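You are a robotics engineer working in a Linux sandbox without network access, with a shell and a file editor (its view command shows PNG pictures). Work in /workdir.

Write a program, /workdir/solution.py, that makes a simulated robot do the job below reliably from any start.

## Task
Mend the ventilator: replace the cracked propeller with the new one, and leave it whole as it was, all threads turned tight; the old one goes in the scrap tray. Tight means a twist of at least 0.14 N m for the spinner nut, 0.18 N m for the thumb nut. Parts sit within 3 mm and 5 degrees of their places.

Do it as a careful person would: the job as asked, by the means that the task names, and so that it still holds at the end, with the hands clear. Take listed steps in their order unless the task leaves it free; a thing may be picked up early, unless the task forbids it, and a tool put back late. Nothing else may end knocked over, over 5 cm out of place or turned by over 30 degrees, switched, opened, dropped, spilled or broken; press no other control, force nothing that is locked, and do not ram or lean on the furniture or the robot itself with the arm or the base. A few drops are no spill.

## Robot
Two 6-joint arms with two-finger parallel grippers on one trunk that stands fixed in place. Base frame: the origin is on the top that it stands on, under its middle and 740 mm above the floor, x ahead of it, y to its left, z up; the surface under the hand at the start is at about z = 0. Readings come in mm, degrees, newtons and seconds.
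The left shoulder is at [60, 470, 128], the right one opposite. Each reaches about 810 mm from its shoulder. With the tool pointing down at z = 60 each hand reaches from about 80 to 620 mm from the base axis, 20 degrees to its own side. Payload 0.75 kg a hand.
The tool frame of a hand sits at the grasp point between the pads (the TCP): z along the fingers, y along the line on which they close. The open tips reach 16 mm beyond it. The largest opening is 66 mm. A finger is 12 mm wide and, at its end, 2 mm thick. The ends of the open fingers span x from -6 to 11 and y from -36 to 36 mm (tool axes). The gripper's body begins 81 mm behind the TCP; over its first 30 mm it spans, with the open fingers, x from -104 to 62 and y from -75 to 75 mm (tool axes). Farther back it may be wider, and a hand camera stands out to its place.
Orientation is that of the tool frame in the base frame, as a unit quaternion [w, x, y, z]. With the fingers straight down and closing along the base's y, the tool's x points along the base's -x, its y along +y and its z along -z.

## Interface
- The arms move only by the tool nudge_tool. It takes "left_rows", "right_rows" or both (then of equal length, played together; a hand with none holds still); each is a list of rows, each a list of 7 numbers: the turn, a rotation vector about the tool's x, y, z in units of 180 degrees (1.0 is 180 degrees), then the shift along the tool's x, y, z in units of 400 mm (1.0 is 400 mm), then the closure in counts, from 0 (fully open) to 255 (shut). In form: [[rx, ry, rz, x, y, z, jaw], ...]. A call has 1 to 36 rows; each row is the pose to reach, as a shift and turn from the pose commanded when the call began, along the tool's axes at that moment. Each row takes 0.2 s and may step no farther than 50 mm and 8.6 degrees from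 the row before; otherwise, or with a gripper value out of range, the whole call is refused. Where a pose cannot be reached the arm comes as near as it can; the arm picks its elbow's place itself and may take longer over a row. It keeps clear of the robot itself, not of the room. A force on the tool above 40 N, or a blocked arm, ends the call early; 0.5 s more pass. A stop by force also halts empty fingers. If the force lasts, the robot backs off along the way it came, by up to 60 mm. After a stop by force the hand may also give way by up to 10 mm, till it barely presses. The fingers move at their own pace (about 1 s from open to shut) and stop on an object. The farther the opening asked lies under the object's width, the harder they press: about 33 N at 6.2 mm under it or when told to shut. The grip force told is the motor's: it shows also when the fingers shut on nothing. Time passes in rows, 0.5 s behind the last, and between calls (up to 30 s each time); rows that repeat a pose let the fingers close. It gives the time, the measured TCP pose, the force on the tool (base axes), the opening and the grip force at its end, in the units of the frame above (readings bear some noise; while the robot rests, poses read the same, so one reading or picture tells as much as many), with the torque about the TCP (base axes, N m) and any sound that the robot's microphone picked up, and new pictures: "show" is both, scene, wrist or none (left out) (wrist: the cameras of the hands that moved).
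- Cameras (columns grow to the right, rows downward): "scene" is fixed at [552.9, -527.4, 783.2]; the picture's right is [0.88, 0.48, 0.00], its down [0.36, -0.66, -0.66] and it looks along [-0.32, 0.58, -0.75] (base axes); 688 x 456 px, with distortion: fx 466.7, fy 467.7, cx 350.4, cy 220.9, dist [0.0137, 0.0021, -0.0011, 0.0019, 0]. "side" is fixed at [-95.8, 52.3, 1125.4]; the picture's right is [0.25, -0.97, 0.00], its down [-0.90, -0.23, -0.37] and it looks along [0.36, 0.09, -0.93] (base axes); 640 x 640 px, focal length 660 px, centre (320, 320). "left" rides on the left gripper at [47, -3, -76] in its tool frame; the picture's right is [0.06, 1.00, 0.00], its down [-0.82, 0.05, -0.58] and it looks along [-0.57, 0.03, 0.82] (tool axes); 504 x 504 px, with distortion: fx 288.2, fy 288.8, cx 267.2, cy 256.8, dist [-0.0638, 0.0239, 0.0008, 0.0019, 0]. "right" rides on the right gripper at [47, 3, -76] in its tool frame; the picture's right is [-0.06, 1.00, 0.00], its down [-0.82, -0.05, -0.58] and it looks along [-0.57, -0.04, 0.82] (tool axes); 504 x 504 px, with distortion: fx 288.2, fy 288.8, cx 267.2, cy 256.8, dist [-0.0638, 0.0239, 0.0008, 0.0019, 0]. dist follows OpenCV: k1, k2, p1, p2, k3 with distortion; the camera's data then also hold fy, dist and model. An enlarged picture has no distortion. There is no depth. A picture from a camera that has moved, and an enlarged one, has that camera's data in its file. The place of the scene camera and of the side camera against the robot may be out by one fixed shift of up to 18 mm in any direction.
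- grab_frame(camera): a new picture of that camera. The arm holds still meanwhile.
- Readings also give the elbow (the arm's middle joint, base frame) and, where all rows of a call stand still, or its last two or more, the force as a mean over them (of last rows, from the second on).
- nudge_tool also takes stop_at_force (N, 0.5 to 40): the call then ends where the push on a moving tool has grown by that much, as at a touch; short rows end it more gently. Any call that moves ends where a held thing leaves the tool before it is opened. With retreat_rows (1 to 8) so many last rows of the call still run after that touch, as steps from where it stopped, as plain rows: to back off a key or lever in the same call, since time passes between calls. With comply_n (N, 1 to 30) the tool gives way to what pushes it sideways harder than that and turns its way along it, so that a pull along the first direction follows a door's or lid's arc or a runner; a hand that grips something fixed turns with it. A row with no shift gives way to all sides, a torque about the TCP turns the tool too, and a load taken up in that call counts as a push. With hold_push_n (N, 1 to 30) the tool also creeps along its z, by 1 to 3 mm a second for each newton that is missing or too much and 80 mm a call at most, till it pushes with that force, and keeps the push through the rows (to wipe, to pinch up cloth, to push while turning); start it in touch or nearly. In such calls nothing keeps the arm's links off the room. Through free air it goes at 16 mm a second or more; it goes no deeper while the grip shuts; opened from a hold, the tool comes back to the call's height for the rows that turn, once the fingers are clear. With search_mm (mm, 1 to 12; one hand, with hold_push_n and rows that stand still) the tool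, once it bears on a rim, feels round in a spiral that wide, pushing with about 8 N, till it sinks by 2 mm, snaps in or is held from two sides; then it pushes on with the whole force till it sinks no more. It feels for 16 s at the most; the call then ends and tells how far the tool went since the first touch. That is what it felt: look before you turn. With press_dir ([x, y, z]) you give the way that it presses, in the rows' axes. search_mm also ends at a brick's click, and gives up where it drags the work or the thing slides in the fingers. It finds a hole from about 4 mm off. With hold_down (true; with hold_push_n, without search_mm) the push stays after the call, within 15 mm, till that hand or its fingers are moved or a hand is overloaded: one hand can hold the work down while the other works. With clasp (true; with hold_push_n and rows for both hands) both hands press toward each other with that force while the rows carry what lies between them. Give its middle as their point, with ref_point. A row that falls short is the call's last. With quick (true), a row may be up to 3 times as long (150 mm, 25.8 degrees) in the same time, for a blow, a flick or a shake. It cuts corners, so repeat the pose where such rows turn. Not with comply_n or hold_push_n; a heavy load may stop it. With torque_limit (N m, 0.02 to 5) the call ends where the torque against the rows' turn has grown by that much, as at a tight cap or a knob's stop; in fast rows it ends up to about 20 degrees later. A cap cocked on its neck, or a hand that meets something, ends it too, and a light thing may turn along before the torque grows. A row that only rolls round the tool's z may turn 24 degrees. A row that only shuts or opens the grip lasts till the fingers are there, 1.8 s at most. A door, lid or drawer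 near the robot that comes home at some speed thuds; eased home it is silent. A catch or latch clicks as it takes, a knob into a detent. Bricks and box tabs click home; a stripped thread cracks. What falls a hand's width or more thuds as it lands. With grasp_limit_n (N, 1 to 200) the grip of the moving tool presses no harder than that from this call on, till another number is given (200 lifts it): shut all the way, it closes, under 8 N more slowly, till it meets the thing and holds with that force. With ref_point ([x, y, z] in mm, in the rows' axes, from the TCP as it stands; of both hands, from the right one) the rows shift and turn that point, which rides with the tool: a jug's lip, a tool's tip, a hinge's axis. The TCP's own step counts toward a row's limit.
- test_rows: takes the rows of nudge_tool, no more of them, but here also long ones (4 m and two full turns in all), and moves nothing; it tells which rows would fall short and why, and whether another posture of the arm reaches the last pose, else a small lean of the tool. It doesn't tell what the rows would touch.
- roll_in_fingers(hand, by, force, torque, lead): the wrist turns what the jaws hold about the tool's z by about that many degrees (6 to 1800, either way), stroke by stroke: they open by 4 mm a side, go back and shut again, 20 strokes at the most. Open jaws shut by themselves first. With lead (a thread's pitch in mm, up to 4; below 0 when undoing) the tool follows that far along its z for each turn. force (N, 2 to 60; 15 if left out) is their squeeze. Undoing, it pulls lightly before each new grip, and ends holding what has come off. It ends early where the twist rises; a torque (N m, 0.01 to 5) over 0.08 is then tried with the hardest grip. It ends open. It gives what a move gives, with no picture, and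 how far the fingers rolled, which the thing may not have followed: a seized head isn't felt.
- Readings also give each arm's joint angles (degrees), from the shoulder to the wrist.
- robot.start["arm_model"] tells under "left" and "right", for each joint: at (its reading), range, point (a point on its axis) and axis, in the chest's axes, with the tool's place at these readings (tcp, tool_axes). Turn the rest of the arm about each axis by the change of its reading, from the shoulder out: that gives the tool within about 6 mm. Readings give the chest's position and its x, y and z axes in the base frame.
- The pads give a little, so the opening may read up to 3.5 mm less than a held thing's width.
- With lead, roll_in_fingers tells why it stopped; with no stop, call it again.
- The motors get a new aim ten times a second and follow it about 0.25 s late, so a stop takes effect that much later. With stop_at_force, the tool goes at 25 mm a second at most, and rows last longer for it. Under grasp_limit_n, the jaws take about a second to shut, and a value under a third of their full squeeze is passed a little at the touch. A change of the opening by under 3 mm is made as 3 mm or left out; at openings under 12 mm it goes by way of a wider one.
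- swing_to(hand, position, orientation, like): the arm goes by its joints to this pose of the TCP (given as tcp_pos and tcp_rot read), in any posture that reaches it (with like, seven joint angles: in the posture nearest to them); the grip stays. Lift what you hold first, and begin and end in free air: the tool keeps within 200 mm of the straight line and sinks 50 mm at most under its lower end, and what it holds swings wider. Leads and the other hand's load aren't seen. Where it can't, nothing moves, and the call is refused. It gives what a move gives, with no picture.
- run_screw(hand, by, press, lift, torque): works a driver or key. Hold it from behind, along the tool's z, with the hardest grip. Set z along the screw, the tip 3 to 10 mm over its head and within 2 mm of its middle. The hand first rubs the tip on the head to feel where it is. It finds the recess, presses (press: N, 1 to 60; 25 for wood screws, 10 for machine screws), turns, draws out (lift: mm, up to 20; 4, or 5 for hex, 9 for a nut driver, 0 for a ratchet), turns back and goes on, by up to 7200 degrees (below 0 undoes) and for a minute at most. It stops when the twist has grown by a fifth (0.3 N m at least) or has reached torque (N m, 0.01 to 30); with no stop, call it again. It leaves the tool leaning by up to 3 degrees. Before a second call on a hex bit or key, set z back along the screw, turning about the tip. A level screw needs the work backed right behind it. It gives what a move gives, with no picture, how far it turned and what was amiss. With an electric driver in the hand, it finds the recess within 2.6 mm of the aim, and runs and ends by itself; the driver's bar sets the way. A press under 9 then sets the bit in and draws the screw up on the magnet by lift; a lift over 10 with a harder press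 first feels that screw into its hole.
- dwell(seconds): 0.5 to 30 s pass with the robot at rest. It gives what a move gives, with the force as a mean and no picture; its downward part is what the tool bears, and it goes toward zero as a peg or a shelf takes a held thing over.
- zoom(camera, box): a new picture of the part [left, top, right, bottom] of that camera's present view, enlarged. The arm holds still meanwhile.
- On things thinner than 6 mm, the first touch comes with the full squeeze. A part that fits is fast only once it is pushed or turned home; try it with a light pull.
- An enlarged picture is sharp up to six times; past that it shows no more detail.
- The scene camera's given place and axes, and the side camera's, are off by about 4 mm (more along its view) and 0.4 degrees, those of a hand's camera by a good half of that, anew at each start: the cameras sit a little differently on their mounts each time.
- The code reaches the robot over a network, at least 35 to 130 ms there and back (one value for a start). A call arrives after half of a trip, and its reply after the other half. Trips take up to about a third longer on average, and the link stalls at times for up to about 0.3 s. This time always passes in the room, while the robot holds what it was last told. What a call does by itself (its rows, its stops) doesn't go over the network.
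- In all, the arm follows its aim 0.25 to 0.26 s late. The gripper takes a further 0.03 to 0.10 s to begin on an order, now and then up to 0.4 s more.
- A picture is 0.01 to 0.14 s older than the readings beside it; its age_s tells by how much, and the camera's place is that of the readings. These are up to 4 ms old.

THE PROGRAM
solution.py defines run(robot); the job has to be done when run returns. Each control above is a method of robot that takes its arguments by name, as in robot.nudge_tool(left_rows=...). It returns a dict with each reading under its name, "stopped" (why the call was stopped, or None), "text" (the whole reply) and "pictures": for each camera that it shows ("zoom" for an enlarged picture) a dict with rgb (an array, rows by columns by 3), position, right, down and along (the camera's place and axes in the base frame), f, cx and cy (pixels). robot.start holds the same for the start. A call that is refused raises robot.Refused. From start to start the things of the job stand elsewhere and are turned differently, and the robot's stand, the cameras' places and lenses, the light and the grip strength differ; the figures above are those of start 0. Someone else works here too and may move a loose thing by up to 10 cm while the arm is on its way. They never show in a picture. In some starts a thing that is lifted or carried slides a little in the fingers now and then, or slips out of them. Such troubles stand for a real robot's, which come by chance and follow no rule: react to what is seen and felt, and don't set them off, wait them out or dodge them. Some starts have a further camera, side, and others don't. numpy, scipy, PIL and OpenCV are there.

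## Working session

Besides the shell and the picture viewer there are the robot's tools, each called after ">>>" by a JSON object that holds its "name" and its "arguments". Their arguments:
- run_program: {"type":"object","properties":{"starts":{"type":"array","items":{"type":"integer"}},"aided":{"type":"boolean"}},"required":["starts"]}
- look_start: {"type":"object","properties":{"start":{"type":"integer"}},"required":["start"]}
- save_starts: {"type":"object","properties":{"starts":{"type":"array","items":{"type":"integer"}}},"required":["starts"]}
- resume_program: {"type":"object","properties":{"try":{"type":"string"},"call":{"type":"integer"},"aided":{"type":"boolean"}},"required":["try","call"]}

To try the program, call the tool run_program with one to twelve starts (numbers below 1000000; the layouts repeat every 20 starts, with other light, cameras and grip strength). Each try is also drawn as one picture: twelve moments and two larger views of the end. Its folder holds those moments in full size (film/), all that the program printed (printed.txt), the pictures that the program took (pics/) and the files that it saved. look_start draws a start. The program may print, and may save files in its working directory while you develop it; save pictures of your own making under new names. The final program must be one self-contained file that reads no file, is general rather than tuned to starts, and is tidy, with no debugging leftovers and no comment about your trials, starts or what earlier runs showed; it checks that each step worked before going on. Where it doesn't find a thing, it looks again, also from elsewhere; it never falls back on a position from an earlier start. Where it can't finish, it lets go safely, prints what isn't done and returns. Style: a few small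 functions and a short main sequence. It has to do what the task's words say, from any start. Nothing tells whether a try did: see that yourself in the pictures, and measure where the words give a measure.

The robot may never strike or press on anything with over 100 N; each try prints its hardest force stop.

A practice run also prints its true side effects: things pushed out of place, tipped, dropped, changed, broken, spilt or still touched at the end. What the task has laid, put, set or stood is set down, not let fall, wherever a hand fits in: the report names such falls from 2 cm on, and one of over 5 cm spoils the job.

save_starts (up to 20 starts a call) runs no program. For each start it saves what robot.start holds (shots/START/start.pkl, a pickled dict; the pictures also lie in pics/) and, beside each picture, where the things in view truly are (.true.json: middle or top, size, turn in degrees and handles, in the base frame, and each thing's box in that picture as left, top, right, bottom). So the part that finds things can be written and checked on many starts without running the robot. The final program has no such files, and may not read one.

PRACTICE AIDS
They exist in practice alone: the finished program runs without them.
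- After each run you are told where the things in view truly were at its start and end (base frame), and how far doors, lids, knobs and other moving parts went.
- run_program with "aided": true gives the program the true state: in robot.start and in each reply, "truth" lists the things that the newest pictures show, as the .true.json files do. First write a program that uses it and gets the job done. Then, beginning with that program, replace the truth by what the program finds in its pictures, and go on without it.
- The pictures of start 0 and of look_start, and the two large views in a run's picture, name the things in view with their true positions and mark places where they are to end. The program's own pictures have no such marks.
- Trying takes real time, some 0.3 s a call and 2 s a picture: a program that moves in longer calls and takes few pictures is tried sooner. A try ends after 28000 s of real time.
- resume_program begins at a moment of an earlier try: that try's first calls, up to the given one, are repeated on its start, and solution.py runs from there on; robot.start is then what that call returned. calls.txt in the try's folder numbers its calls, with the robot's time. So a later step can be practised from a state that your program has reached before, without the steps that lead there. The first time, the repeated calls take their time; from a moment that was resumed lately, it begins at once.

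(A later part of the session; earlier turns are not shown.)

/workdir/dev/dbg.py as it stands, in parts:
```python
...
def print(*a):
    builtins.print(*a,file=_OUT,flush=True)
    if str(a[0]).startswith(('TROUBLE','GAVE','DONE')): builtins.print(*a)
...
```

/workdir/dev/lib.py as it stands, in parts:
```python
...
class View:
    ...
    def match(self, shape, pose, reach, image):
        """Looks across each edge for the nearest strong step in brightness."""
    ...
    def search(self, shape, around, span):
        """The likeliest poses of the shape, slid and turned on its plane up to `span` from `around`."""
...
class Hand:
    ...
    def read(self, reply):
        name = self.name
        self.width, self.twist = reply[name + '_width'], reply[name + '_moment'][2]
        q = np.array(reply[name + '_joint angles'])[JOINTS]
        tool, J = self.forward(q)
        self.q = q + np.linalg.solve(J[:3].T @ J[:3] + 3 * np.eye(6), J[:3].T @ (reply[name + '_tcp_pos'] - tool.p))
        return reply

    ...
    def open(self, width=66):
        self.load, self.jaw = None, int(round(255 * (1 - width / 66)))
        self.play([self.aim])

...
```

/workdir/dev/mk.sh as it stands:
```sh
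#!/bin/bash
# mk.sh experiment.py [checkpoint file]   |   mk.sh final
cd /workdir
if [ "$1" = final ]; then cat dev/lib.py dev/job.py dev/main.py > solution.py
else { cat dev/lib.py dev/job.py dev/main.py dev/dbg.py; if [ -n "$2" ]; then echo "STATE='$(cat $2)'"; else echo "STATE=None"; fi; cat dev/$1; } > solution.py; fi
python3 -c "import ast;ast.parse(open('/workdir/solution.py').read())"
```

```bash
cd /workdir; dev/mk.sh final; for s in 3 12 4 6 14 15; do echo == $s; grep -B7 -A3 "^TROUBLE" runs/029_start$s/dbg.txt | grep -v CHECKP | cut -c1-290; done
```

```text
== 3
  r move t=384.4 c202 to [ 179.32 -154.91  100.17] miss [-1.44 -0.47 -2.06] rot [-0.11 -0.09  0.33] F [-1.  -0.8 -1.1] w 66.0 
  r move t=386.3 c203 to [ 179.32 -154.91   63.78] miss [-0.16  0.21  0.13] rot [-0.05  0.04 -0.09] F [-0.6  0.5 -0.3] w 66.0 
   find #29 NEW_PROPELLER [ 186.24 -136.61    0.3 ] rot [-0.06 -0.26 -0.86] moved [-0.16  0.16  0.14] hits 151 0.77 truth [181.0, -140.0] foot 0.0 tilt 0 yaw 112.0
  r move t=390.1 c206 to [ 185.16 -139.1    39.05] miss [ 1.04 -1.8  -0.83] rot [-0.33 -0.06 -0.14] F [-0.4 -0.8 -3.3] w 53.0 
  r trim c212 miss [0.18 0.48 0.55]
  r close new propeller w 36.2 g 32.9 held [20.21 -0.18 33.8 ]
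   >> stopped in row 6 (right hand): the held thing left the tool; the commanded pose is now the measured one
TROUBLE the new propeller slipped out of the fingers
  TRUTH {'propeller': ([178.0, -137.0, 16.0], 0), 'louvre panel': ([93.0, 197.0, 20.0], 0), 'spinner nut': ([380.0, 278.0, 13.0], 0), 'thumb nut': ([305.0, 278.0, 10.0], 0), 'cracked propeller': ([472.0, -148.0, 20.0], 0), 'scrap tray': ([470.0, -150.0, 15.0], 0)}
  r move t=406.3 c218 to [ 183.26 -138.68  121.46] miss [-2.71 -2.04 -1.17] rot [0.11 0.5  0.4 ] F [-1.1 -1.3  1.2] w 57.6 
== 12
   find #30 NEW_PROPELLER [190.35 -40.83  -0.39] rot [ -0.48  -0.14 104.18] moved [0.22 0.24 0.04] hits 154 0.79 truth [188.0, -45.0] foot 0.0 tilt 0 yaw -70.0
  r move t=385.0 c207 to [189.01 -44.5   37.95] miss [-0.35 -0.4   0.02] rot [-0.2  -0.14  0.22] F [-0.7  0.1 -0.9] w 52.9 
  r trim c207 miss [-0.35 -0.43  0.01]
  r close new propeller w 35.3 g 29.0 held [21.85 -0.29 31.84]
  r move t=388.4 c209 to [188.72 -44.83  67.99] miss [-1.29 -1.76 -4.44] rot [-0.68 -0.07  0.59] F [-1.2 -0.9 -2. ] w 35.3 
  HOLD #31 new propeller moved [-0.19 -0.26 -0.18] tilt 1.0 at [188.88 -43.29  24.95] truth [187.0, -47.0] foot 24.0 tilt 1
   >> stopped in row 7 (right hand): the held thing left the tool; the commanded pose is now the measured one
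TROUBLE the new propeller slipped out of the fingers
  TRUTH {'propeller': ([181.0, -49.0, 16.0], 0), 'louvre panel': ([143.0, 199.0, 20.0], 0), 'spinner nut': ([432.0, 280.0, 13.0], 0), 'thumb nut': ([356.0, 279.0, 10.0], 0), 'cracked propeller': ([521.0, -148.0, 20.0], 0), 'scrap tray': ([520.0, -150.0, 15.0], 0)}
  r move t=395.0 c215 to [185.3  -47.26 164.33] miss [-0.09  0.01  0.3 ] rot [-0.01 -0.17  0.26] F [ 0.1 -1.6  0.1] w 57.2 
== 4
  r move t=346.3 c187 to [ 159.68 -198.17  200.  ] miss [-0.34 -0.3   0.17] rot [ 0.01 -0.31  0.05] F [0.  0.8 0.7] w 66.0 
   find #27 NEW_PROPELLER [ 110.85 -186.09    0.17] rot [-0.04  0.   69.08] moved [-59.15 -16.09   0.17] hits 231 0.98 truth [121.0, -186.0] foot 0.0 tilt 0 yaw -105.0
  r move t=349.2 c189 to [ 110.47 -188.13  108.72] miss [ 1.9  -0.61  1.37] rot [-0.03 -0.35 -0.1 ] F [-0.4 -3.9 -2.7] w 66.0 
   find #28 NEW_PROPELLER [ 110.57 -184.92    0.58] rot [ -0.09  -0.18 141.02] moved [-0.28  1.17  0.41] hits 204 0.93 truth [121.0, -186.0] foot 0.0 tilt 0 yaw -105.0
  r move t=351.3 c191 to [ 110.64 -184.28   69.22] miss [1.4  0.38 0.84] rot [ 0.05 -0.39 -0.05] F [-0.1 -1.8 -2. ] w 66.0 
   find #29 NEW_PROPELLER NONE truth [88.0, -240.0] foot 0.0 tilt 0 yaw -105.0
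TROUBLE the new propeller is no longer where it was
  TRUTH {'propeller': ([88.0, -240.0, 16.0], 0), 'louvre panel': ([-55.0, 203.0, 20.0], 0), 'spinner nut': ([232.0, 229.0, 13.0], 0), 'thumb nut': ([157.0, 230.0, 10.0], 0), 'cracked propeller': ([322.0, -201.0, 20.0], 0), 'scrap tray': ([320.0, -200.0, 15.0], 0), 'fan leaflet': ([456.0, 4
  r move t=356.1 c196 to [ 112.25 -183.7   120.26] miss [-0.09 -0.19 -0.26] rot [-0.07  0.09 -0.04] F [ 0.7  0.5 -0.6] w 58.0 
== 6
  l move t=405.0 c230 to [258.6  301.59 200.  ] miss [-0.73  0.06  1.09] rot [-0.43  0.25  0.13] F [ 1.5 -1.1  0.9] w 65.8 
   find #33 SPINNER [281.37 283.46  -0.  ] rot [   0.     -0.   -132.28] moved [-0.11  1.26 -0.  ] hits 53 0.98 truth [281.0, 280.0] foot 0.0 tilt 0 yaw -50.0
  l move t=408.3 c232 to [281.37 283.46  90.5 ] miss [-0.95  0.31 -1.57] rot [ 0.27  0.1  -0.13] F [-0.9  1.6 -0.6] w 65.8 
   find #34 SPINNER [281.27 282.73  -0.  ] rot [   0.     -0.   -132.28] moved [-0.11 -0.73 -0.  ] hits 51 0.98 truth [281.0, 280.0] foot 0.0 tilt 0 yaw -50.0
  l move t=410.2 c234 to [281.27 282.73  50.5 ] miss [ 1.22 -2.52 -1.01] rot [ 0.02  0.34 -0.23] F [-0.2  0.2 -0.8] w 65.8 
   find #35 SPINNER NONE truth [264.0, 359.0] foot 0.0 tilt 0 yaw -57.0
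TROUBLE the spinner nut is no longer where it was
  TRUTH {'propeller': ([270.0, 98.0, 54.0], 0), 'louvre panel': ([-6.0, 197.0, 20.0], 0), 'spinner nut': ([264.0, 359.0, 13.0], 0), 'thumb nut': ([206.0, 281.0, 10.0], 0), 'cracked propeller': ([370.0, -149.0, 20.0], 0), 'fan leaflet': ([439.0, 457.0, 133.0], 0), 'scrap tray': ([370.0, -15
  l move t=414.5 c239 to [282.72 280.26  99.57] miss [ 1.09  0.17 -0.47] rot [0.25 0.08 0.25] F [ 0.3 -1.1  0.2] w 49.8 
== 14
  r move t=362.9 c195 to [ 159.68 -198.17  200.  ] miss [-1.8  -2.3   4.17] rot [ 0.69 -0.94 -0.12] F [ 0.1 -0.4  1.5] w 66.0 
   find #27 NEW_PROPELLER [ 266.12 -138.69   -0.22] rot [ 0.15 -0.1   7.31] moved [96.12 31.31 -0.22] hits 189 0.98 truth [263.0, -132.0] foot 0.0 tilt 0 yaw -94.0
  r move t=366.1 c197 to [ 245.25 -172.25   97.98] miss [2.28 0.95 2.63] rot [ 0.14 -0.19 -0.01] F [ 0.9  1.4 -1.5] w 66.0 
   find #28 NEW_PROPELLER [ 263.9  -138.73   -0.9 ] rot [-0.04  0.05 79.35] moved [-2.22 -0.04 -0.68] hits 188 0.91 truth [263.0, -132.0] foot 0.0 tilt 0 yaw -94.0
  r move t=368.1 c199 to [ 254.35 -154.23   99.1 ] miss [ 1.09 -0.85  0.38] rot [-0.16 -0.12 -0.11] F [ 0.  -1.4 -2.2] w 66.0 
  r move t=370.1 c200 to [ 254.35 -154.23   63.38] miss [-1.52 -0.02 -0.91] rot [-0.08  0.1   0.16] F [-0.3 -0.1 -0.3] w 66.0 
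   find #29 NEW_PROPELLER NONE truth [274.0, -81.0] foot 0.0 tilt 0 yaw -94.0
TROUBLE the new propeller is no longer where it was
  TRUTH {'propeller': ([274.0, -81.0, 16.0], 0), 'louvre panel': ([94.0, 193.0, 20.0], 0), 'spinner nut': ([383.0, 280.0, 13.0], 0), 'thumb nut': ([305.0, 277.0, 10.0], 0), 'cracked propeller': ([473.0, -151.0, 20.0], 0), 'scrap tray': ([470.0, -150.0, 15.0], 0)}
  r move t=374.9 c205 to [ 253.15 -154.05  112.79] miss [-0.77 -0.24  0.08] rot [ 0.05 -0.19  0.02] F [ 1.2  0.6 -1.3] w 57.0 
== 15
   find #45 THUMB_NUT [201.2  223.05  -0.  ] rot [  -0.      0.   -118.88] moved [-0.7  -1.81 -0.  ] hits 65 0.98 truth [204.0, 228.0] foot 0.0 tilt 0 yaw -70.0
  l move t=620.8 c348 to [201.2  223.05  91.  ] miss [-1.58 -1.4   0.25] rot [-0.52  0.25  0.59] F [ 1.6 -0.5 -1. ] w 65.9 
   find #46 THUMB_NUT [202.1  224.06   0.  ] rot [  -0.      0.   -118.88] moved [0.91 1.01 0.  ] hits 62 0.94 truth [204.0, 228.0] foot 0.0 tilt 0 yaw -70.0
  l move t=622.8 c350 to [202.1  224.06  51.  ] miss [-0.86 -0.67 -0.04] rot [-0.02 -0.07 -0.  ] F [ 0.4  0.5 -2.5] w 65.9 
   find #47 THUMB_NUT [202.04 224.32   0.  ] rot [  -0.     -0.   -118.88] moved [-0.07  0.26  0.  ] hits 64 0.97 truth [204.0, 228.0] foot 0.0 tilt 0 yaw -70.0
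  l move t=626.5 c353 to [202.04 224.32  21.  ] miss [-0.84 -1.08  0.66] rot [-0.33 -0.   -0.08] F [ 1.  -1.4 -0.5] w 40.9 
  l trim c355 miss [-0.24 -0.18  0.64]
TROUBLE the fingers closed to 0.0 mm, not on the thumb nut
  TRUTH {'propeller': ([271.0, 51.0, 54.0], 0), 'louvre panel': ([257.0, 51.0, 105.0], 0), 'spinner nut': ([270.0, 50.0, 83.0], 0), 'thumb nut': ([259.0, 218.0, 10.0], 0), 'cracked propeller': ([372.0, -203.0, 20.0], 0), 'scrap tray': ([370.0, -200.0, 15.0], 0), 'fan leaflet': ([520.0, 424
  l move t=635.1 c360 to [201.47 224.17  71.87] miss [-0.16  1.95  1.23] rot [-0.   -0.11  0.15] F [-0.2 -0.1  0.2] w 45.6 
```

```bash
cd /workdir; cat > dev/stats.py <<'EOF'
import sys,re,glob,numpy as np
np.set_printoptions(precision=2,suppress=True,linewidth=200)
for d in sorted(glob.glob(f'/workdir/runs/{sys.argv[1]}_start*'),key=lambda s:int(s.split('start')[1])):
    T=open(d+'/dbg.txt').read().split('\n'); out=[d.split('_')[-1]]
    so=''.join(l.split()[1][0]+('+' if 'True' in l else '-') for l in T if 'SLIDE_ON' in l); out.append(so)
    for l in T:
        if 'TIGHTEN' in l: out.append(' '.join(l.split()[3:]).replace('idle ','i').replace('turns ','t'))
        m=re.search(r'HOLD #(\d+) (\w+).* moved \[(.*?)\] tilt (\S+)',l)
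        if m:
            v=np.array(m[3].split(),float)
            if np.linalg.norm(v)>2.7: out.append(f'#{m[1]}{m[2]}{v}')
        if 'HOLD' in l and 'NONE' in l: out.append('NONE'+l.split()[1]+l.split()[2])
        if 'INSPECT' in l and 'None' in l: out.append('noinsp:'+l.split()[1])
        if '>>' in l and 'torque grew' not in l: out.append(l[6:70])
    g=[float(l.split(' g ')[1].split()[0]) for l in T if ' close ' in l]
    out.append(f'grip {np.median(g):.0f}')
    print(' | '.join(out))
EOF
python3 dev/stats.py 029; cat runs/029_start*/dbg.txt | grep INSPECT | sort -k2,3 -s | awk '{$1="";print}' | grep -v None | python3 -c "
import sys,re,numpy as np,collections
D=collections.defaultdict(list)
for l in sys.stdin:
    m=re.match(r' (.*?) \[(.*)\] tilt (\S+) hits (\d+) (\S+)',l); D[m[1]].append([*map(float,m[2].split()),float(m[3]),float(m[4]),float(m[5])])
for k,v in D.items(): v=np.array(v); print(k,len(v),'min',v.min(0),'mean',v.mean(0).round(2),'max',v.max(0))
"
```

```text
start1 | n+s+l+t+ | NONE#24cracked | #32new[-4.21  5.69  2.94] | True i0.03 t-0.01 | True i0.045 t-0.11 | grip 33
start3 | n-n+s+l+t+ | stopped in row 6 (right hand): the held thing left the tool; the | noinsp:new | True i0.05 t0.05 | #50louvre[ 0.43  0.05 -8.8 ] | True i0.03 t-0.11 | grip 33
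start4 | n+s+l+t+ | #18louvre[ 4.56  0.   -1.01] | noinsp:new | True i0.05 t0.02 | True i0.03 t-0.15 | grip 33
start5 | n-n+s+l+t+ | True i0.02 t-0.02 | True i0.03 t-0.1 | grip 33
start6 | n+s+l+t+ | noinsp:spinner | True i0.04 t-0.02 | True i0.04 t-0.1 | grip 33
start7 | n+s+l+t+ | True i0.02 t0.03 | True i0.025 t-0.12 | grip 33
start9 | n-n+s+l+t+ | NONE#18louvre | NONE#19louvre | True i0.05 t-0.0 | True i0.03 t-0.09 | grip 33
start10 | n+s+l+t+ | True i0.05 t0.04 | True i0.03 t-0.15 | grip 33
start11 | n+s+l+t+ | True i0.05 t0.04 | True i0.03 t-0.1 | grip 33
start12 | n-n+s+l-l+t+ | NONE#20spinner | NONE#24cracked | stopped in row 7 (right hand): the held thing left the tool; the | noinsp:new | #40new[-0.25 -0.38 -4.38] | True i0.03 t0.02 | #52louvre[ 0.19  0.06 -3.76] | NONE#53louvre | True i0.045 t-0.15 | grip 29
start14 | n+s+l+t+ | noinsp:new | True i0.05 t0.02 | True i0.04 t-0.13 | grip 33
start15 | n+s+l+t+ | NONE#19spinner | True i0.04 t-0.01 | noinsp:thumb | True i0.02 t-0.1 | grip 33
cracked propeller 12 min [-8.20e-01 -1.80e+00  3.00e-02  1.00e-01  1.11e+02  5.60e-01] mean [  0.45  -0.33   0.19   0.23 127.08   0.64] max [  1.86   0.36   0.51   0.4  140.     0.7 ]
louvre panel 24 min [ -1.24  -0.6   -0.37   0.   199.     0.79] mean [-3.3000e-01  2.9000e-01 -3.0000e-02  1.4000e-01  2.3508e+02  8.8000e-01] max [3.50e-01 9.80e-01 2.30e-01 3.00e-01 2.96e+02 9.30e-01]
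new propeller 12 min [ -0.6   -0.55  -0.34   0.   138.     0.72] mean [1.6000e-01 2.1000e-01 2.0000e-02 1.6000e-01 1.6042e+02 8.0000e-01] max [  0.79   0.77   0.26   0.4  177.     0.87]
spinner nut 12 min [-0.05 -0.05 -2.64  0.   44.    0.81] mean [-3.000e-02 -1.000e-02 -1.500e+00  0.000e+00  4.758e+01  8.800e-01] max [-0.    0.07 -0.52  0.   51.    0.94]
thumb nut 12 min [-4.0e-02 -1.1e-01 -4.7e-01  0.0e+00  5.7e+01  8.6e-01] mean [-2.000e-02 -0.000e+00  2.600e-01  0.000e+00  6.242e+01  9.400e-01] max [ 0.    0.12  1.46  0.   66.    1.  ]
```

```bash
cd /workdir; ls; ls dev; wc -l dev/*.py solution.py; cat dev/mk.sh
```

```text
dev
pics
runs
shots
solution.py
start0
ba.py
base0.py
base1.py
cal1.py
cal2.py
cal3.py
cal4.py
dbg.py
e1.py
e10.py
e11.py
e12.py
e13.py
e14.py
e15.py
e16.py
e17.py
e18.py
e2.py
e3.py
e4.py
e5.py
e6.py
e7.py
e8.py
e9.py
g.sh
job.py
lib.py
lib_old.py
main.py
mk.sh
off.py
servo1.py
sheet.py
stats.py
trk0.py
v1
vis0.py
    16 dev/ba.py
    41 dev/base0.py
    62 dev/base1.py
    20 dev/cal1.py
    27 dev/cal2.py
    31 dev/cal3.py
    19 dev/cal4.py
   125 dev/dbg.py
    19 dev/e1.py
    35 dev/e10.py
    20 dev/e11.py
    38 dev/e12.py
    14 dev/e13.py
    19 dev/e14.py
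    16 dev/e15.py
    29 dev/e16.py
    22 dev/e17.py
    15 dev/e18.py
    17 dev/e2.py
    12 dev/e3.py
    20 dev/e4.py
    20 dev/e5.py
    10 dev/e6.py
    16 dev/e7.py
    26 dev/e8.py
    18 dev/e9.py
   335 dev/job.py
   511 dev/lib.py
   303 dev/lib_old.py
    24 dev/main.py
    47 dev/off.py
    17 dev/servo1.py
    16 dev/sheet.py
    17 dev/stats.py
    77 dev/trk0.py
    31 dev/vis0.py
   870 solution.py
  2955 total
#!/bin/bash
# mk.sh experiment.py [checkpoint file]   |   mk.sh final
cd /workdir
if [ "$1" = final ]; then cat dev/lib.py dev/job.py dev/main.py > solution.py
else { cat dev/lib.py dev/job.py dev/main.py dev/dbg.py; if [ -n "$2" ]; then echo "STATE='$(cat $2)'"; else echo "STATE=None"; fi; cat dev/$1; } > solution.py; fi
python3 -c "import ast;ast.parse(open('/workdir/solution.py').read())"
```

```bash
cd /workdir; cat dev/lib.py
```

```text
"""Mends the ventilator: swaps the cracked propeller for the new one and closes it up again.

Lengths are in mm, angles in degrees. Things are found by fitting their edges to the hand cameras' pictures. Each arm
first calibrates its joints on the louvre panel. The left hand works the nuts and the panel, the right one the propellers.
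"""
import cv2
import numpy as np
from scipy import ndimage
from scipy.optimize import least_squares
from scipy.spatial.transform import Rotation

UP = np.array([0.0, 0.0, 1.0])
DOWN = np.diag([-1.0, 1.0, -1.0])


class Trouble(Exception):
    """A step did not work out."""


# ---------------------------------------------------------------- geometry

def turn(rotvec):
    return Rotation.from_rotvec(rotvec, degrees=True).as_matrix()


def turn_of(R):
    return Rotation.from_matrix(R).as_rotvec(degrees=True)


def unit(v):
    return v / np.linalg.norm(v, axis=-1, keepdims=True)


def apart(a, b):
    """Distance between two points as seen from above."""
    return float(np.hypot(a[0] - b[0], a[1] - b[1]))


def raised(point, z):
    return np.array([point[0], point[1], z], float)


class Pose:
    def __init__(self, p=(0, 0, 0), R=np.eye(3)):
        self.p, self.R = np.array(p, float), R

    def __call__(self, points):
        return np.asarray(points, float) @ self.R.T + self.p

    def __matmul__(self, other):
        return Pose(self(other.p), self.R @ other.R)

    def inverse(self):
        return Pose(-self.p @ self.R, self.R.T)

    def moved(self, shift=(0, 0, 0), rotvec=(0, 0, 0)):
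        return Pose(self.p + shift, turn(rotvec) @ self.R)

    def levelled(self, z):
        return Pose(raised(self.p, z), turn(np.degrees(np.arctan2(self.R[1, 0], self.R[0, 0])) * UP))

    @property
    def tilt(self):
        return np.degrees(np.arccos(min(abs(self.R[2, 2]), 1)))


# ---------------------------------------------------------------- shapes
# An edge is sampled in rows of nine: the point, the edge's direction and the way to its brighter side.

def line(a, b, bright, n):
    a, b = np.array(a, float), np.array(b, float)
    t = (np.arange(n)[:, None] + 0.5) / n
    return np.c_[a + t * (b - a), np.tile(unit(b - a), (n, 1)), np.tile(bright, (n, 1))]


def rectangle(x0, x1, y, z, inside, n):
    return np.vstack([line((x0, -y, z), (x0, y, z), (inside, 0, 0), n), line((x1, -y, z), (x1, y, z), (-inside, 0, 0), n),
                      line((x0, -y, z), (x1, -y, z), (0, inside, 0), n), line((x0, y, z), (x1, y, z), (0, -inside, 0), n)])


def circle(radius, z, inside, n):
    a = np.arange(n) * 2 * np.pi / n
    c, s, o = np.cos(a), np.sin(a), np.zeros(n)
    return np.c_[radius * c, radius * s, z + o, -s, c, o, -inside * c, -inside * s, o]


def propeller_edges():
    rim = np.array([(19.8, 6.4, 3.6), (39.2, 14.6, 3.9), (57.4, 25.1, 3.8), (60.3, 36.8, 5.8), (56.8, 47.2, 7.8),
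                    (45.4, 59.0, 11.0), (30.7, 67.5, 14.4), (17.3, 68.8, 16.9), (6.8, 62.5, 18.9), (9.5, 53.2, 18.4),
                    (10.8, 43.6, 18.5), (10.4, 32.0, 18.4), (8.0, 20.1, 18.6)])
    blade = np.vstack([line(a, b, unit(np.cross(UP, b - a)), 3) for a, b in zip(rim, rim[1:])]).reshape(-1, 3)
    blades = [(blade @ turn(72 * k * UP).T).reshape(-1, 9) for k in range(5)]
    return np.vstack(blades + [circle(19, 32, 1, 40), circle(4.45, 32, -1, 16)])


class Shape:
    """Edges of a thing, the mixes of red, green and blue in which it stands out, and boxes that hide some edges.

    The first `rounded` edges count only where they form the outline. The first `rough` ones lead a fit till it is close.
    """

    def __init__(self, edges, tints=((0.5, 0.3, 0.2),), solids=(), rounded=0, rough=None, yaws=(0,), least=60):
        self.edges, self.tints, self.solids, self.rounded = edges, np.float32(tints), solids, rounded
        self.rough, self.yaws, self.least = rough or len(edges), yaws, least


FINGERS = Shape(np.vstack([edge for s in (-1, 1) for edge in (
    line((7.7, s * 32.9, 15.55), (-0.3, s * 32.9, 15.55), (0, -s, 0), 10),
    line((-2.37, s * 33.19, 12.55), (-11.72, s * 35.7, -14.45), (-1, 0, 0), 12),
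    line((9.3, s * 35.63, 12.55), (14.34, s * 48.73, -14.45), (1, 0, 0), 12))]), least=45)
FINGER_OUTLINE = np.array([(-0.3, 0, 15.6), (7.7, 0, 15.6), (14.3, 15.7, -14.5), (17.5, 24, -31.5), (26.5, 36, -44.5),
                           (24, 70, -44.5), (-25, 70, -62), (-13, 4, -62), (-11.7, 2.7, -14.5)])
PANEL = Shape(np.vstack([rectangle(-127, 102, 102, 5, 1, 40), rectangle(-76, 76, 76, 21, 1, 25), rectangle(-72, 72, 72, 21, -1, 25)]
                        + [line((x + 2 * s, -70, 20.4), (x + 2 * s, 70, 20.4), (-s, 0, 0), 8)
                           for x in range(-54, 55, 18) for s in (-1, 1)]),
              solids=[((-73, -73, 5), (73, 73, 17)), ((-29, -8, 21), (29, 8, 42)), ((-121, -14, 5.5), (-93, 14, 27))],
              rough=160, yaws=range(-30, 31, 5), least=70)
THUMB_NUT = Shape(np.vstack([circle(r, z, 1, 48) for r, z in ((13.1, 7), (13.1, 19.1), (12.55, 20))] + [circle(2.85, 20, -1, 16)]),
                  [(0.5, 0, -1)], rounded=144, least=22)
SPINNER = Shape(np.vstack([circle(r, z, 1, 48) for r, z in ((15.25, 0), (15.9, 3), (15.8, 17), (15, 21), (12.15, 25))]),
                [(1.5, -1.2, 0), (-0.6, 0, 1.8)], rounded=240, least=20)
BLADES = dict(edges=propeller_edges(), solids=[((-16, -16, 0), (16, 16, 31.5))], yaws=range(0, 72, 9), least=45)
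NEW_PROPELLER = Shape(tints=[(-0.8, 0, 1)], **BLADES)
OLD_PROPELLER = Shape(tints=[(1, 0, -1.4), (-0.7, 2.2, -0.5)], **BLADES)
TRAY = Shape(rectangle(-90, 90, 90, 30, 1, 30), [(1, -1, 0)], yaws=range(-45, 45, 6), least=35)


def hidden(points, eye, solids):
    out, d = np.zeros(len(points), bool), eye - points + 1e-9
    for low, high in solids:
        t0, t1 = (np.array(low) - points) / d, (np.array(high) - points) / d
        enter, leave = np.minimum(t0, t1).max(1), np.maximum(t0, t1).min(1)
        out |= (leave > np.maximum(enter, 0.005)) & (enter < 1)
    return out


# ---------------------------------------------------------------- pictures
# How freely a fit may shift and turn a shape.
FREE = (30, 30, 30, 30, 30, 30)
UPRIGHT = (30, 30, 30, 0.001, 0.001, 0.001)
STANDING = (30, 30, 0.001, 0.001, 0.001, 0.001)
THREADED = (0.1, 0.1, 30, 0.001, 0.001, 0.001)


def sample(image, uv):
    return ndimage.map_coordinates(image, [uv[..., 1], uv[..., 0]], order=1, mode='nearest')


def best_of(fits):
    return max(filter(None, fits), key=lambda pose: pose.hits * pose.share, default=None)


class View:
    def __init__(self, picture):
        self.rgb = np.asarray(picture['rgb'])
        axes = np.array([picture['right'], picture['down'], picture['along']], float).T
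        self.pose = Pose(picture['position'], Rotation.from_matrix(axes).as_matrix())
        self.f = np.array([picture['f'], picture.get('fy', picture['f'])], float)
        self.centre = np.array([picture['cx'], picture['cy']], float)
        self.dist = np.array(picture.get('dist', np.zeros(5)), float)
        self.size = np.array(self.rgb.shape[1::-1])
        self.clear = np.ones(self.rgb.shape[:2], np.uint8)

    def blank(self, outline):
        corners = [np.int32(self.project(outline).round())]
        cv2.polylines(cv2.fillPoly(self.clear, corners, 0), corners, True, 0, 6)

    def image(self, shape, blur):
        return cv2.GaussianBlur((self.rgb.astype(np.float32) @ shape.tints.T).min(2), (0, 0), blur)

    def project(self, points):
        q = (points - self.pose.p) @ self.pose.R
        depth = np.maximum(q[..., 2], 1.0)
        x, y = np.clip(q[..., 0] / depth, -2, 2), np.clip(q[..., 1] / depth, -2, 2)
        k1, k2, p1, p2, k3 = self.dist
        r2 = x * x + y * y
        g = 1 + r2 * (k1 + r2 * (k2 + r2 * k3))
        return np.stack([x * g + 2 * p1 * x * y + p2 * (r2 + 2 * x * x),
                         y * g + 2 * p2 * x * y + p1 * (r2 + 2 * y * y)], -1) * self.f + self.centre

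    def trace(self, shape, pose):
        """The shape's edges in the picture: pixels, their directions along and across, and which of them can show."""
        points, ways, bright = np.split(shape.edges, 3, 1)
        uv = self.project(pose(points))
        along = unit(self.project(pose(points + 0.5 * ways)) - uv + 1e-9)
        across = along[:, ::-1] * [-1, 1]
        across *= np.sign(((self.project(pose(points + 0.5 * bright)) - uv) * across).sum(1, keepdims=True))
        shows = ~hidden(points, pose.inverse()(self.pose.p), shape.solids)
        if shape.rounded:
            shows[:shape.rounded] &= np.isin(np.arange(shape.rounded), cv2.convexHull(np.float32(uv), returnPoints=False))
        return uv, along, across, shows

    def match(self, shape, pose, reach, image):
        """Looks across each edge for the nearest strong step in brightness."""
        uv, along, across, shows = self.trace(shape, pose)
        shows &= ((uv > 4) & (uv < self.size - 5)).all(1) & (sample(self.clear, uv) > 0)
        shows[shape.rough:] &= reach < 5
        s = np.arange(-reach - 1, reach + 1.1, 0.5)
        spots = uv[:, None] + across[:, None] * s[:, None]
        profile = np.mean([sample(image, spots + k * along[:, None]) for k in range(-2, 3)], 0)
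        rise = profile[:, 2:] - profile[:, :-2]
        a, b, c, s = rise[:, :-2], rise[:, 1:-1], rise[:, 2:], s[2:-2]
        score = (b >= a) * (b > c) * (b > 3) * np.minimum(b, 25) * np.exp(-(s / reach) ** 2)
        best = np.arange(len(uv)), score.argmax(1)
        offset = s[best[1]] + 0.25 * (a - c)[best] / np.minimum((a - 2 * b + c)[best], -1e-6)
        return shows, shows & (score[best] > 0), uv + across * offset[:, None], across

    def fit(self, shape, start, slack=FREE, reaches=(10, 6, 4, 3, 2, 2)):
        """The pose near `start` at which the shape's edges lie on the picture's, or None."""
        image, pose, x = self.image(shape, 0.7), start, np.zeros(6)
        for reach in reaches:
            shows, found, uv, across = self.match(shape, pose, reach, image)

            def misfit(x):
                off = self.project(start.moved(x[:3], x[3:])(shape.edges[found, :3])) - uv[found]
                return (off * across[found]).sum(1)

            def cost(x):
                r = misfit(x) * 5 / reach
                return np.r_[np.sign(r) * np.sqrt(np.log1p(r * r)) * reach / 5, x / slack]
            x = least_squares(cost, x, method='lm', max_nfev=100).x
            pose = start.moved(x[:3], x[3:])
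        pose.hits = int((np.abs(misfit(x)) < (1.5 if shape.rounded else 0.8)).sum())
        pose.share = pose.hits / max(shows.sum(), 1)
        return pose if pose.hits >= shape.least and pose.share > 0.5 else None

    def search(self, shape, around, span):
        """The likeliest poses of the shape, slid and turned on its plane up to `span` from `around`."""
        blur = 1.5 if shape.rounded else 3
        soft = self.image(shape, blur)
        slope = np.dstack([cv2.Sobel(soft, cv2.CV_32F, 1, 0), cv2.Sobel(soft, cv2.CV_32F, 0, 1)]) / 8
        slope *= (self.clear / (np.linalg.norm(slope, axis=2) + 3))[..., None]
        slope[[0, -1]] = slope[:, [0, -1]] = 0
        steps = np.arange(-span, span + 1, 1.6 * blur * np.linalg.norm(around.p - self.pose.p) / self.f[0])
        shifts = np.stack(np.meshgrid(steps, steps, [0]), -1).reshape(-1, 3)
        found = []
        for yaw in shape.yaws:
            pose = around.moved(rotvec=yaw * UP)
            _, _, across, shows = self.trace(shape, pose)
            score = np.zeros(len(shifts))
            for k in np.flatnonzero(shows)[::1 + shows.sum() // 90]:
                u, v = np.clip(self.project(pose(shape.edges[k, :3]) + shifts).round().astype(int), 0, self.size - 1).T
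                score += np.maximum(slope[v, u] @ across[k], 0) ** 2
            for _ in range(2):
                best = score.argmax()
                found.append((score[best], pose.moved(shifts[best])))
                score[np.linalg.norm(shifts - shifts[best], axis=1) < 15] = 0
        return [pose for _, pose in sorted(found, key=lambda item: -item[0])[:4]]

    def find(self, shape, around, span):
        fits = [self.fit(shape, pose, STANDING, (5, 3, 2, 2)) if shape.rounded else self.fit(shape, pose, FREE, (14, 10, 6, 4, 3, 2, 2))
                for pose in self.search(shape, around, span)]
        return best_of(pose for pose in fits if pose and pose.tilt < 12 and abs(pose.p[2] - around.p[2]) < 30)


# ---------------------------------------------------------------- arms

JOINTS = [0, 1, 3, 4, 5, 6]
STICTION = np.array([0.15, 1.0, 0.48, 0.2, 0.28, 0.2])
REACH = 580
WRIST = 200
FINGERTIP = np.array([0, 0, 16])
CLEAR = 160


class Hand:
    """One arm. Its true joint angles are the readings `q` plus `error`; they trail the commanded `aim` by `sag` and friction.

    Each arm has a frame of its own, within a few centimetres of the base frame; `fan` is the ventilator's pose in it.
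    """

    def __init__(self, robot, name):
        self.robot, self.name, self.jaw, self.load, self.held, self.fan = robot, name, 0, None, None, None
        model, chest = robot.start['arm_model'][name], np.array(robot.start['chest position'])
        self.zero, self.range = np.array(model['at'])[JOINTS], np.array(model['range'])[JOINTS]
        self.pivots = np.array(model['point'])[JOINTS] + chest
        self.axes = unit(np.array(model['axis'])[JOINTS])
        self.home = Pose(model['tcp'] + chest, Rotation.from_matrix(np.array(model['tool_axes']).T).as_matrix())
        self.shoulder = raised(self.pivots[0], self.pivots[1, 2])
        self.sense = float(np.sign(self.axes[5] @ self.home.R[:, 2]))
        self.read(robot.start)
        self.aim, self.sag, self.stiction = self.q.copy(), np.zeros(6), STICTION.copy()
        self.error, self.rise, self.lean = np.zeros(6), 0, 0
        self.mount = self.pose.inverse() @ View(robot.start['pictures'][name]).pose

    def forward(self, q, tip=(0, 0, 0)):
        """The tool's pose, and how a degree of each joint shifts the point `tip` and turns the tool."""
        link, pivots, axes = Pose(), [], []
        for R, pivot, axis in zip(turn(self.axes * (q - self.zero)[:, None]), self.pivots, self.axes):
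            pivots.append(link(pivot))
            axes.append(link.R @ axis)
            link = link @ Pose(pivot - R @ pivot, R)
        tool = link @ self.home
        return tool, np.vstack([np.radians(np.cross(axes, tool(tip) - pivots)).T, np.transpose(axes)])

    def truly(self, q, tip=(0, 0, 0)):
        tool, J = self.forward(q + self.error, tip)
        return Pose(tool.p + self.rise * UP, tool.R), J

    def solve(self, goal, q):
        """The readings near `q` at which the tool is truly at `goal`. A light pull keeps a straight wrist from flipping."""
        pull = np.diag([1e-4, 1e-4, 1e-4, 0.01, 1e-4, 1e-4])
        for _ in range(40):
            tool, J = self.truly(q)
            miss = np.r_[goal.p - tool.p, turn_of(goal.R @ tool.R.T)]
            step = np.linalg.solve(J.T @ J + pull, J.T @ miss - pull[3] * (q + self.error))
            q = q + step / max(1, np.abs(step).max() / 15)
            if np.abs(step).max() < 0.002 and np.abs(miss).max() < 3 and (self.range[:, 0] < q).all() and (q < self.range[:, 1]).all():
                return q
        raise Trouble(f'the {self.name} arm cannot reach {goal.p.round()}')

    def reaches(self, pose):
        return np.linalg.norm(pose((0, 0, -WRIST)) - self.shoulder) < REACH

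    def facing(self, point, lean=0, swing=0):
        """The tool turned away from the shoulder (and on by `swing`), its fingers leaning outward."""
        out = point - self.shoulder
        return turn((np.degrees(np.arctan2(out[1], out[0])) + swing) * UP) @ turn((0, -lean, 0)) @ DOWN

    def lookout(self, point, height, back=30, swing=0):
        """A pose within reach from which the camera has `point` in clear view."""
        R = self.facing(point, 0, swing)
        pose = Pose(raised(point, height) + back * R[:, 0], R)
        while not self.reaches(pose):
            pose = pose.moved(-5 * UP if pose.p[2] > CLEAR + 25 else 5 * unit(raised(self.shoulder - pose.p, 0)))
        return pose

    @property
    def pose(self):
        return self.truly(self.q)[0]

    @property
    def wrist(self):
        return self.q[5] * self.sense

    @property
    def foot(self):
        return self.pose(self.held.p)

    def read(self, reply):
        name = self.name
        self.width, self.twist = reply[name + '_width'], reply[name + '_moment'][2]
        q = np.array(reply[name + '_joint angles'])[JOINTS]
        tool, J = self.forward(q)
        self.q = q + np.linalg.solve(J[:3].T @ J[:3] + 3 * np.eye(6), J[:3].T @ (reply[name + '_tcp_pos'] - tool.p))
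        return reply

    def send(self, rows, aim, may_stop=False, **options):
        stopped = self.read(self.robot.nudge_tool(**{self.name + '_rows': rows}, **options))['stopped']
        self.aim = self.q.copy() if stopped else aim
        if self.load and self.width < self.load.width - 6:
            part, self.load = self.load, None
            part.pose = (self.pose @ self.held).levelled(0)
            raise Trouble(f'the {part.name} slipped out of the fingers')
        if stopped and not may_stop:
            raise Trouble(f'the {self.name} arm was {stopped}')
        return stopped

    def play(self, aims, may_stop=False):
        for first in range(0, len(aims), 36):
            origin, part = self.forward(self.aim)[0].inverse(), aims[first:first + 36]
            steps = [origin @ self.forward(q)[0] for q in part]
            rows = [[*(turn_of(s.R) / 180).tolist(), *(s.p / 400).tolist(), self.jaw] for s in steps]
            if self.send(rows, part[-1], may_stop):
                break

    def move(self, goal, step=25, press=False, gain=0.4):
        """Goes straight to `goal`, leading each joint by its friction. With `press` the lead stays on."""
        here = self.pose
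        shift, rotvec = goal.p - here.p, turn_of(goal.R @ here.R.T)
        n = int(np.ceil(max(np.linalg.norm(shift) / step, np.linalg.norm(rotvec) / 5, 1)))
        q, aims = self.q, []
        for k in np.arange(1, n + 1) / n:
            before, q = q, self.solve(here.moved(k * shift, k * rotvec), q)
            way = np.clip((q - before) / 0.06, -1, 1)
            aims.append(q + self.sag + self.stiction * way)
        self.play([(self.aim + aims[0]) / 2] + aims + [aims[-1], aims[-1]] + ([] if press else [q + self.sag]), press)
        if not press:
            short = np.clip(q - self.q, -1, 1) * (0.7 if np.linalg.norm(shift) > 30 else gain)
            self.sag = self.sag + 0.7 * short
            self.stiction = np.clip(self.stiction + 0.3 * short * way, 0.5 * STICTION, 1.6 * STICTION)

    def travel(self, goal, height=CLEAR):
        """Up to `height`, across, and on to `goal`, with the wrist wound the right way round."""
        here, wrist = self.pose, self.sense * self.solve(goal, np.r_[self.q[:5], 0])[5]
        if apart(here.p, goal.p) > 15 and here.p[2] < height - 10:
            self.move(Pose(raised(here.p, height), here.R))
        if abs(wrist - self.wrist) > 100:
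            self.wind_to(wrist)
        if apart(here.p, goal.p) > 15 and goal.p[2] < height - 10:
            self.move(Pose(raised(goal.p, height), goal.R))
        self.move(goal)

    def trim(self, point, tip=(0, 0, 0), within=0.6):
        """Brings the tool's point `tip` over `point` with the two joints that stick least."""
        for _ in range(6):
            tool, J = self.truly(self.q, tip)
            if apart(point, tool(tip)) < within:
                break
            lever, step = J[:2, [0, 4]], np.zeros(6)
            step[[0, 4]] = np.clip(np.linalg.solve(lever, (point - tool(tip))[:2]), -1.5, 1.5)
            step[[0, 4]] *= np.abs(step[[0, 4]]) * np.linalg.norm(lever, axis=0) > 0.5 * within
            q = self.q + step
            aim = q + self.sag + self.stiction * np.sign(step)
            self.play([aim, aim, q + self.sag])
            self.sag = self.sag + 0.4 * np.clip(q - self.q, -0.5, 0.5) * (step != 0)

    def settle(self, goal, tip=(0, 0, 0), within=0.6):
        for _ in range(3):
            self.move(goal, 8, gain=0.7)
            if abs(self.pose.p[2] - goal.p[2]) < 1.5 and apart(self.pose.p, goal.p) < 2.5:
                break
        self.trim(goal(tip), tip, within)

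    def dip(self, depth):
        """Presses the tool down by the shoulder alone, which keeps it from drifting sideways."""
        step = np.zeros(6)
        step[1] = -depth / self.truly(self.q)[1][2, 1]
        start = self.q + self.sag + self.stiction * np.sign(step)
        self.play([start + k * step for k in (0, 0.25, 0.5, 0.75, 1, 1, 1)], may_stop=True)

    def roll(self, degrees, step=23.5, **options):
        """Turns the tool about its fingers, clockwise as seen from the wrist."""
        n = int(np.ceil(abs(degrees) / step)) or 1
        angles = (degrees * np.arange(1, n + 1) / n + 180) % 360 - 180
        rows = [[0, 0, float(a) / 180, 0, 0, 0, self.jaw] for a in angles]
        return self.send(rows, self.aim + [0, 0, 0, 0, 0, degrees * self.sense], bool(options), **options)

    def wind_to(self, angle, **options):
        return self.roll(angle - self.aim[5] * self.sense, **options)

    def relax(self):
        self.play([self.q + self.sag])

    def open(self, width=66):
        self.load, self.jaw = None, int(round(255 * (1 - width / 66)))
        self.play([self.aim])

    def close(self, part):
        self.jaw = 255
        self.play([self.aim])
        if abs(self.width - part.width) > 4:
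            raise Trouble(f'the fingers closed to {self.width} mm, not on the {part.name}')
        self.load, self.held = part, self.pose.inverse() @ part.pose

    def holding(self, point, R):
        """The tool's pose, turned much like `R`, that has the held part upright with its foot at `point`."""
        R = turn(np.degrees(np.cross(R @ self.held.R[:, 2], UP))) @ R
        return Pose(point - R @ self.held.p, R)

    def look(self):
        view = View(self.robot.grab_frame(camera=self.name)['pictures'][self.name])
        view.pose = self.pose @ self.mount
        for side in (-1, 1):
            view.blank(self.pose((FINGER_OUTLINE + (0, self.width / 2, 0)) * (1, side, 1)))
        return view

    def seek(self, name, shape, around, height=200, span=160):
        """Looks for a thing from above `around` and then from the places round about."""
        for offset in ((0, 0), (-110, 0), (0, 110), (0, -110), (90, 0), (-110, 110), (-110, -110)):
            spot = around.moved((*offset, 0))
            if apart(spot.p, self.shoulder) > 200:
                self.travel(self.lookout(spot.p, height))
                seen = self.look().find(shape, spot, span)
                if seen:
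                    return seen
        raise Trouble(f'the {name} is nowhere to be seen')

    def place_camera(self, spot):
        """Measures where the camera sits from the open fingertips in its picture, over some spot where they stand out."""
        for offset in ((0, 0, 0), (0, -40, 0), (-40, 40, 0), (40, 40, 0)):
            self.travel(self.lookout(spot + offset, 290), 270)
            view = self.look()
            view.pose, view.clear = self.mount, np.ones_like(view.clear)
            tips = best_of(view.fit(FINGERS, Pose(), UPRIGHT, (reach, 0.7 * reach, 8, 4, 2, 2)) for reach in (4, 10, 20, 30))
            if tips:
                self.mount = tips.inverse() @ self.mount
                return
        raise Trouble(f'the {self.name} camera does not show its fingers')

    def calibrate(self, seat, guess):
        """Looks at the panel on its `seat` from several sides, to learn the arm's errors and the ventilator's pose."""
        self.fan = self.seek('ventilator', PANEL, guess @ Pose(seat), 290, 230).levelled(0)
        mount, sightings = self.mount, []
        for height, back, swing in ((280, 150, 0), (210, 90, -45), (185, 30, 0), (210, 90, 45), (185, 130, 15),
                                    (250, 60, -20), (250, 60, 30), (220, 110, -10)):
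            self.travel(self.lookout(self.fan.p, height, back, swing))
            view = self.look()
            seen = view.find(PANEL, self.fan @ Pose(seat), 40)
            if seen and seen.hits > 270:
                sightings.append((self.q, view.pose.inverse() @ seen))
                self.explain(sightings, seat, mount)
            if len(sightings) == 5:
                break
        if len(sightings) < 3:
            raise Trouble(f'the {self.name} camera does not show the ventilator clearly')

    def explain(self, sightings, seat, mount):
        """Takes on the joint errors, height, camera tilt and ventilator pose that agree best with the sightings."""
        fan, spread = self.fan, (0.3, 0.4, 3, 2, 4, 2, 0.3, 0.3, 100, 100, 20)

        def misfit(x):
            self.error, self.rise = np.r_[0, x[:5]], x[5]
            self.mount = Pose(FINGERTIP, turn((x[6], x[7], 0))) @ Pose(-FINGERTIP) @ mount
            self.fan = fan.moved((x[8], x[9], 0), x[10] * UP)
            offs = [(self.fan @ Pose(seat)).inverse() @ self.truly(q)[0] @ self.mount @ seen for q, seen in sightings]
            return np.r_[np.ravel([(off.p / 0.3, turn_of(off.R) / 0.1) for off in offs]), x / spread]
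        near = least_squares(misfit, np.zeros(11), method='lm').x
        misfit(least_squares(misfit, near, loss='soft_l1', max_nfev=30).x)
```

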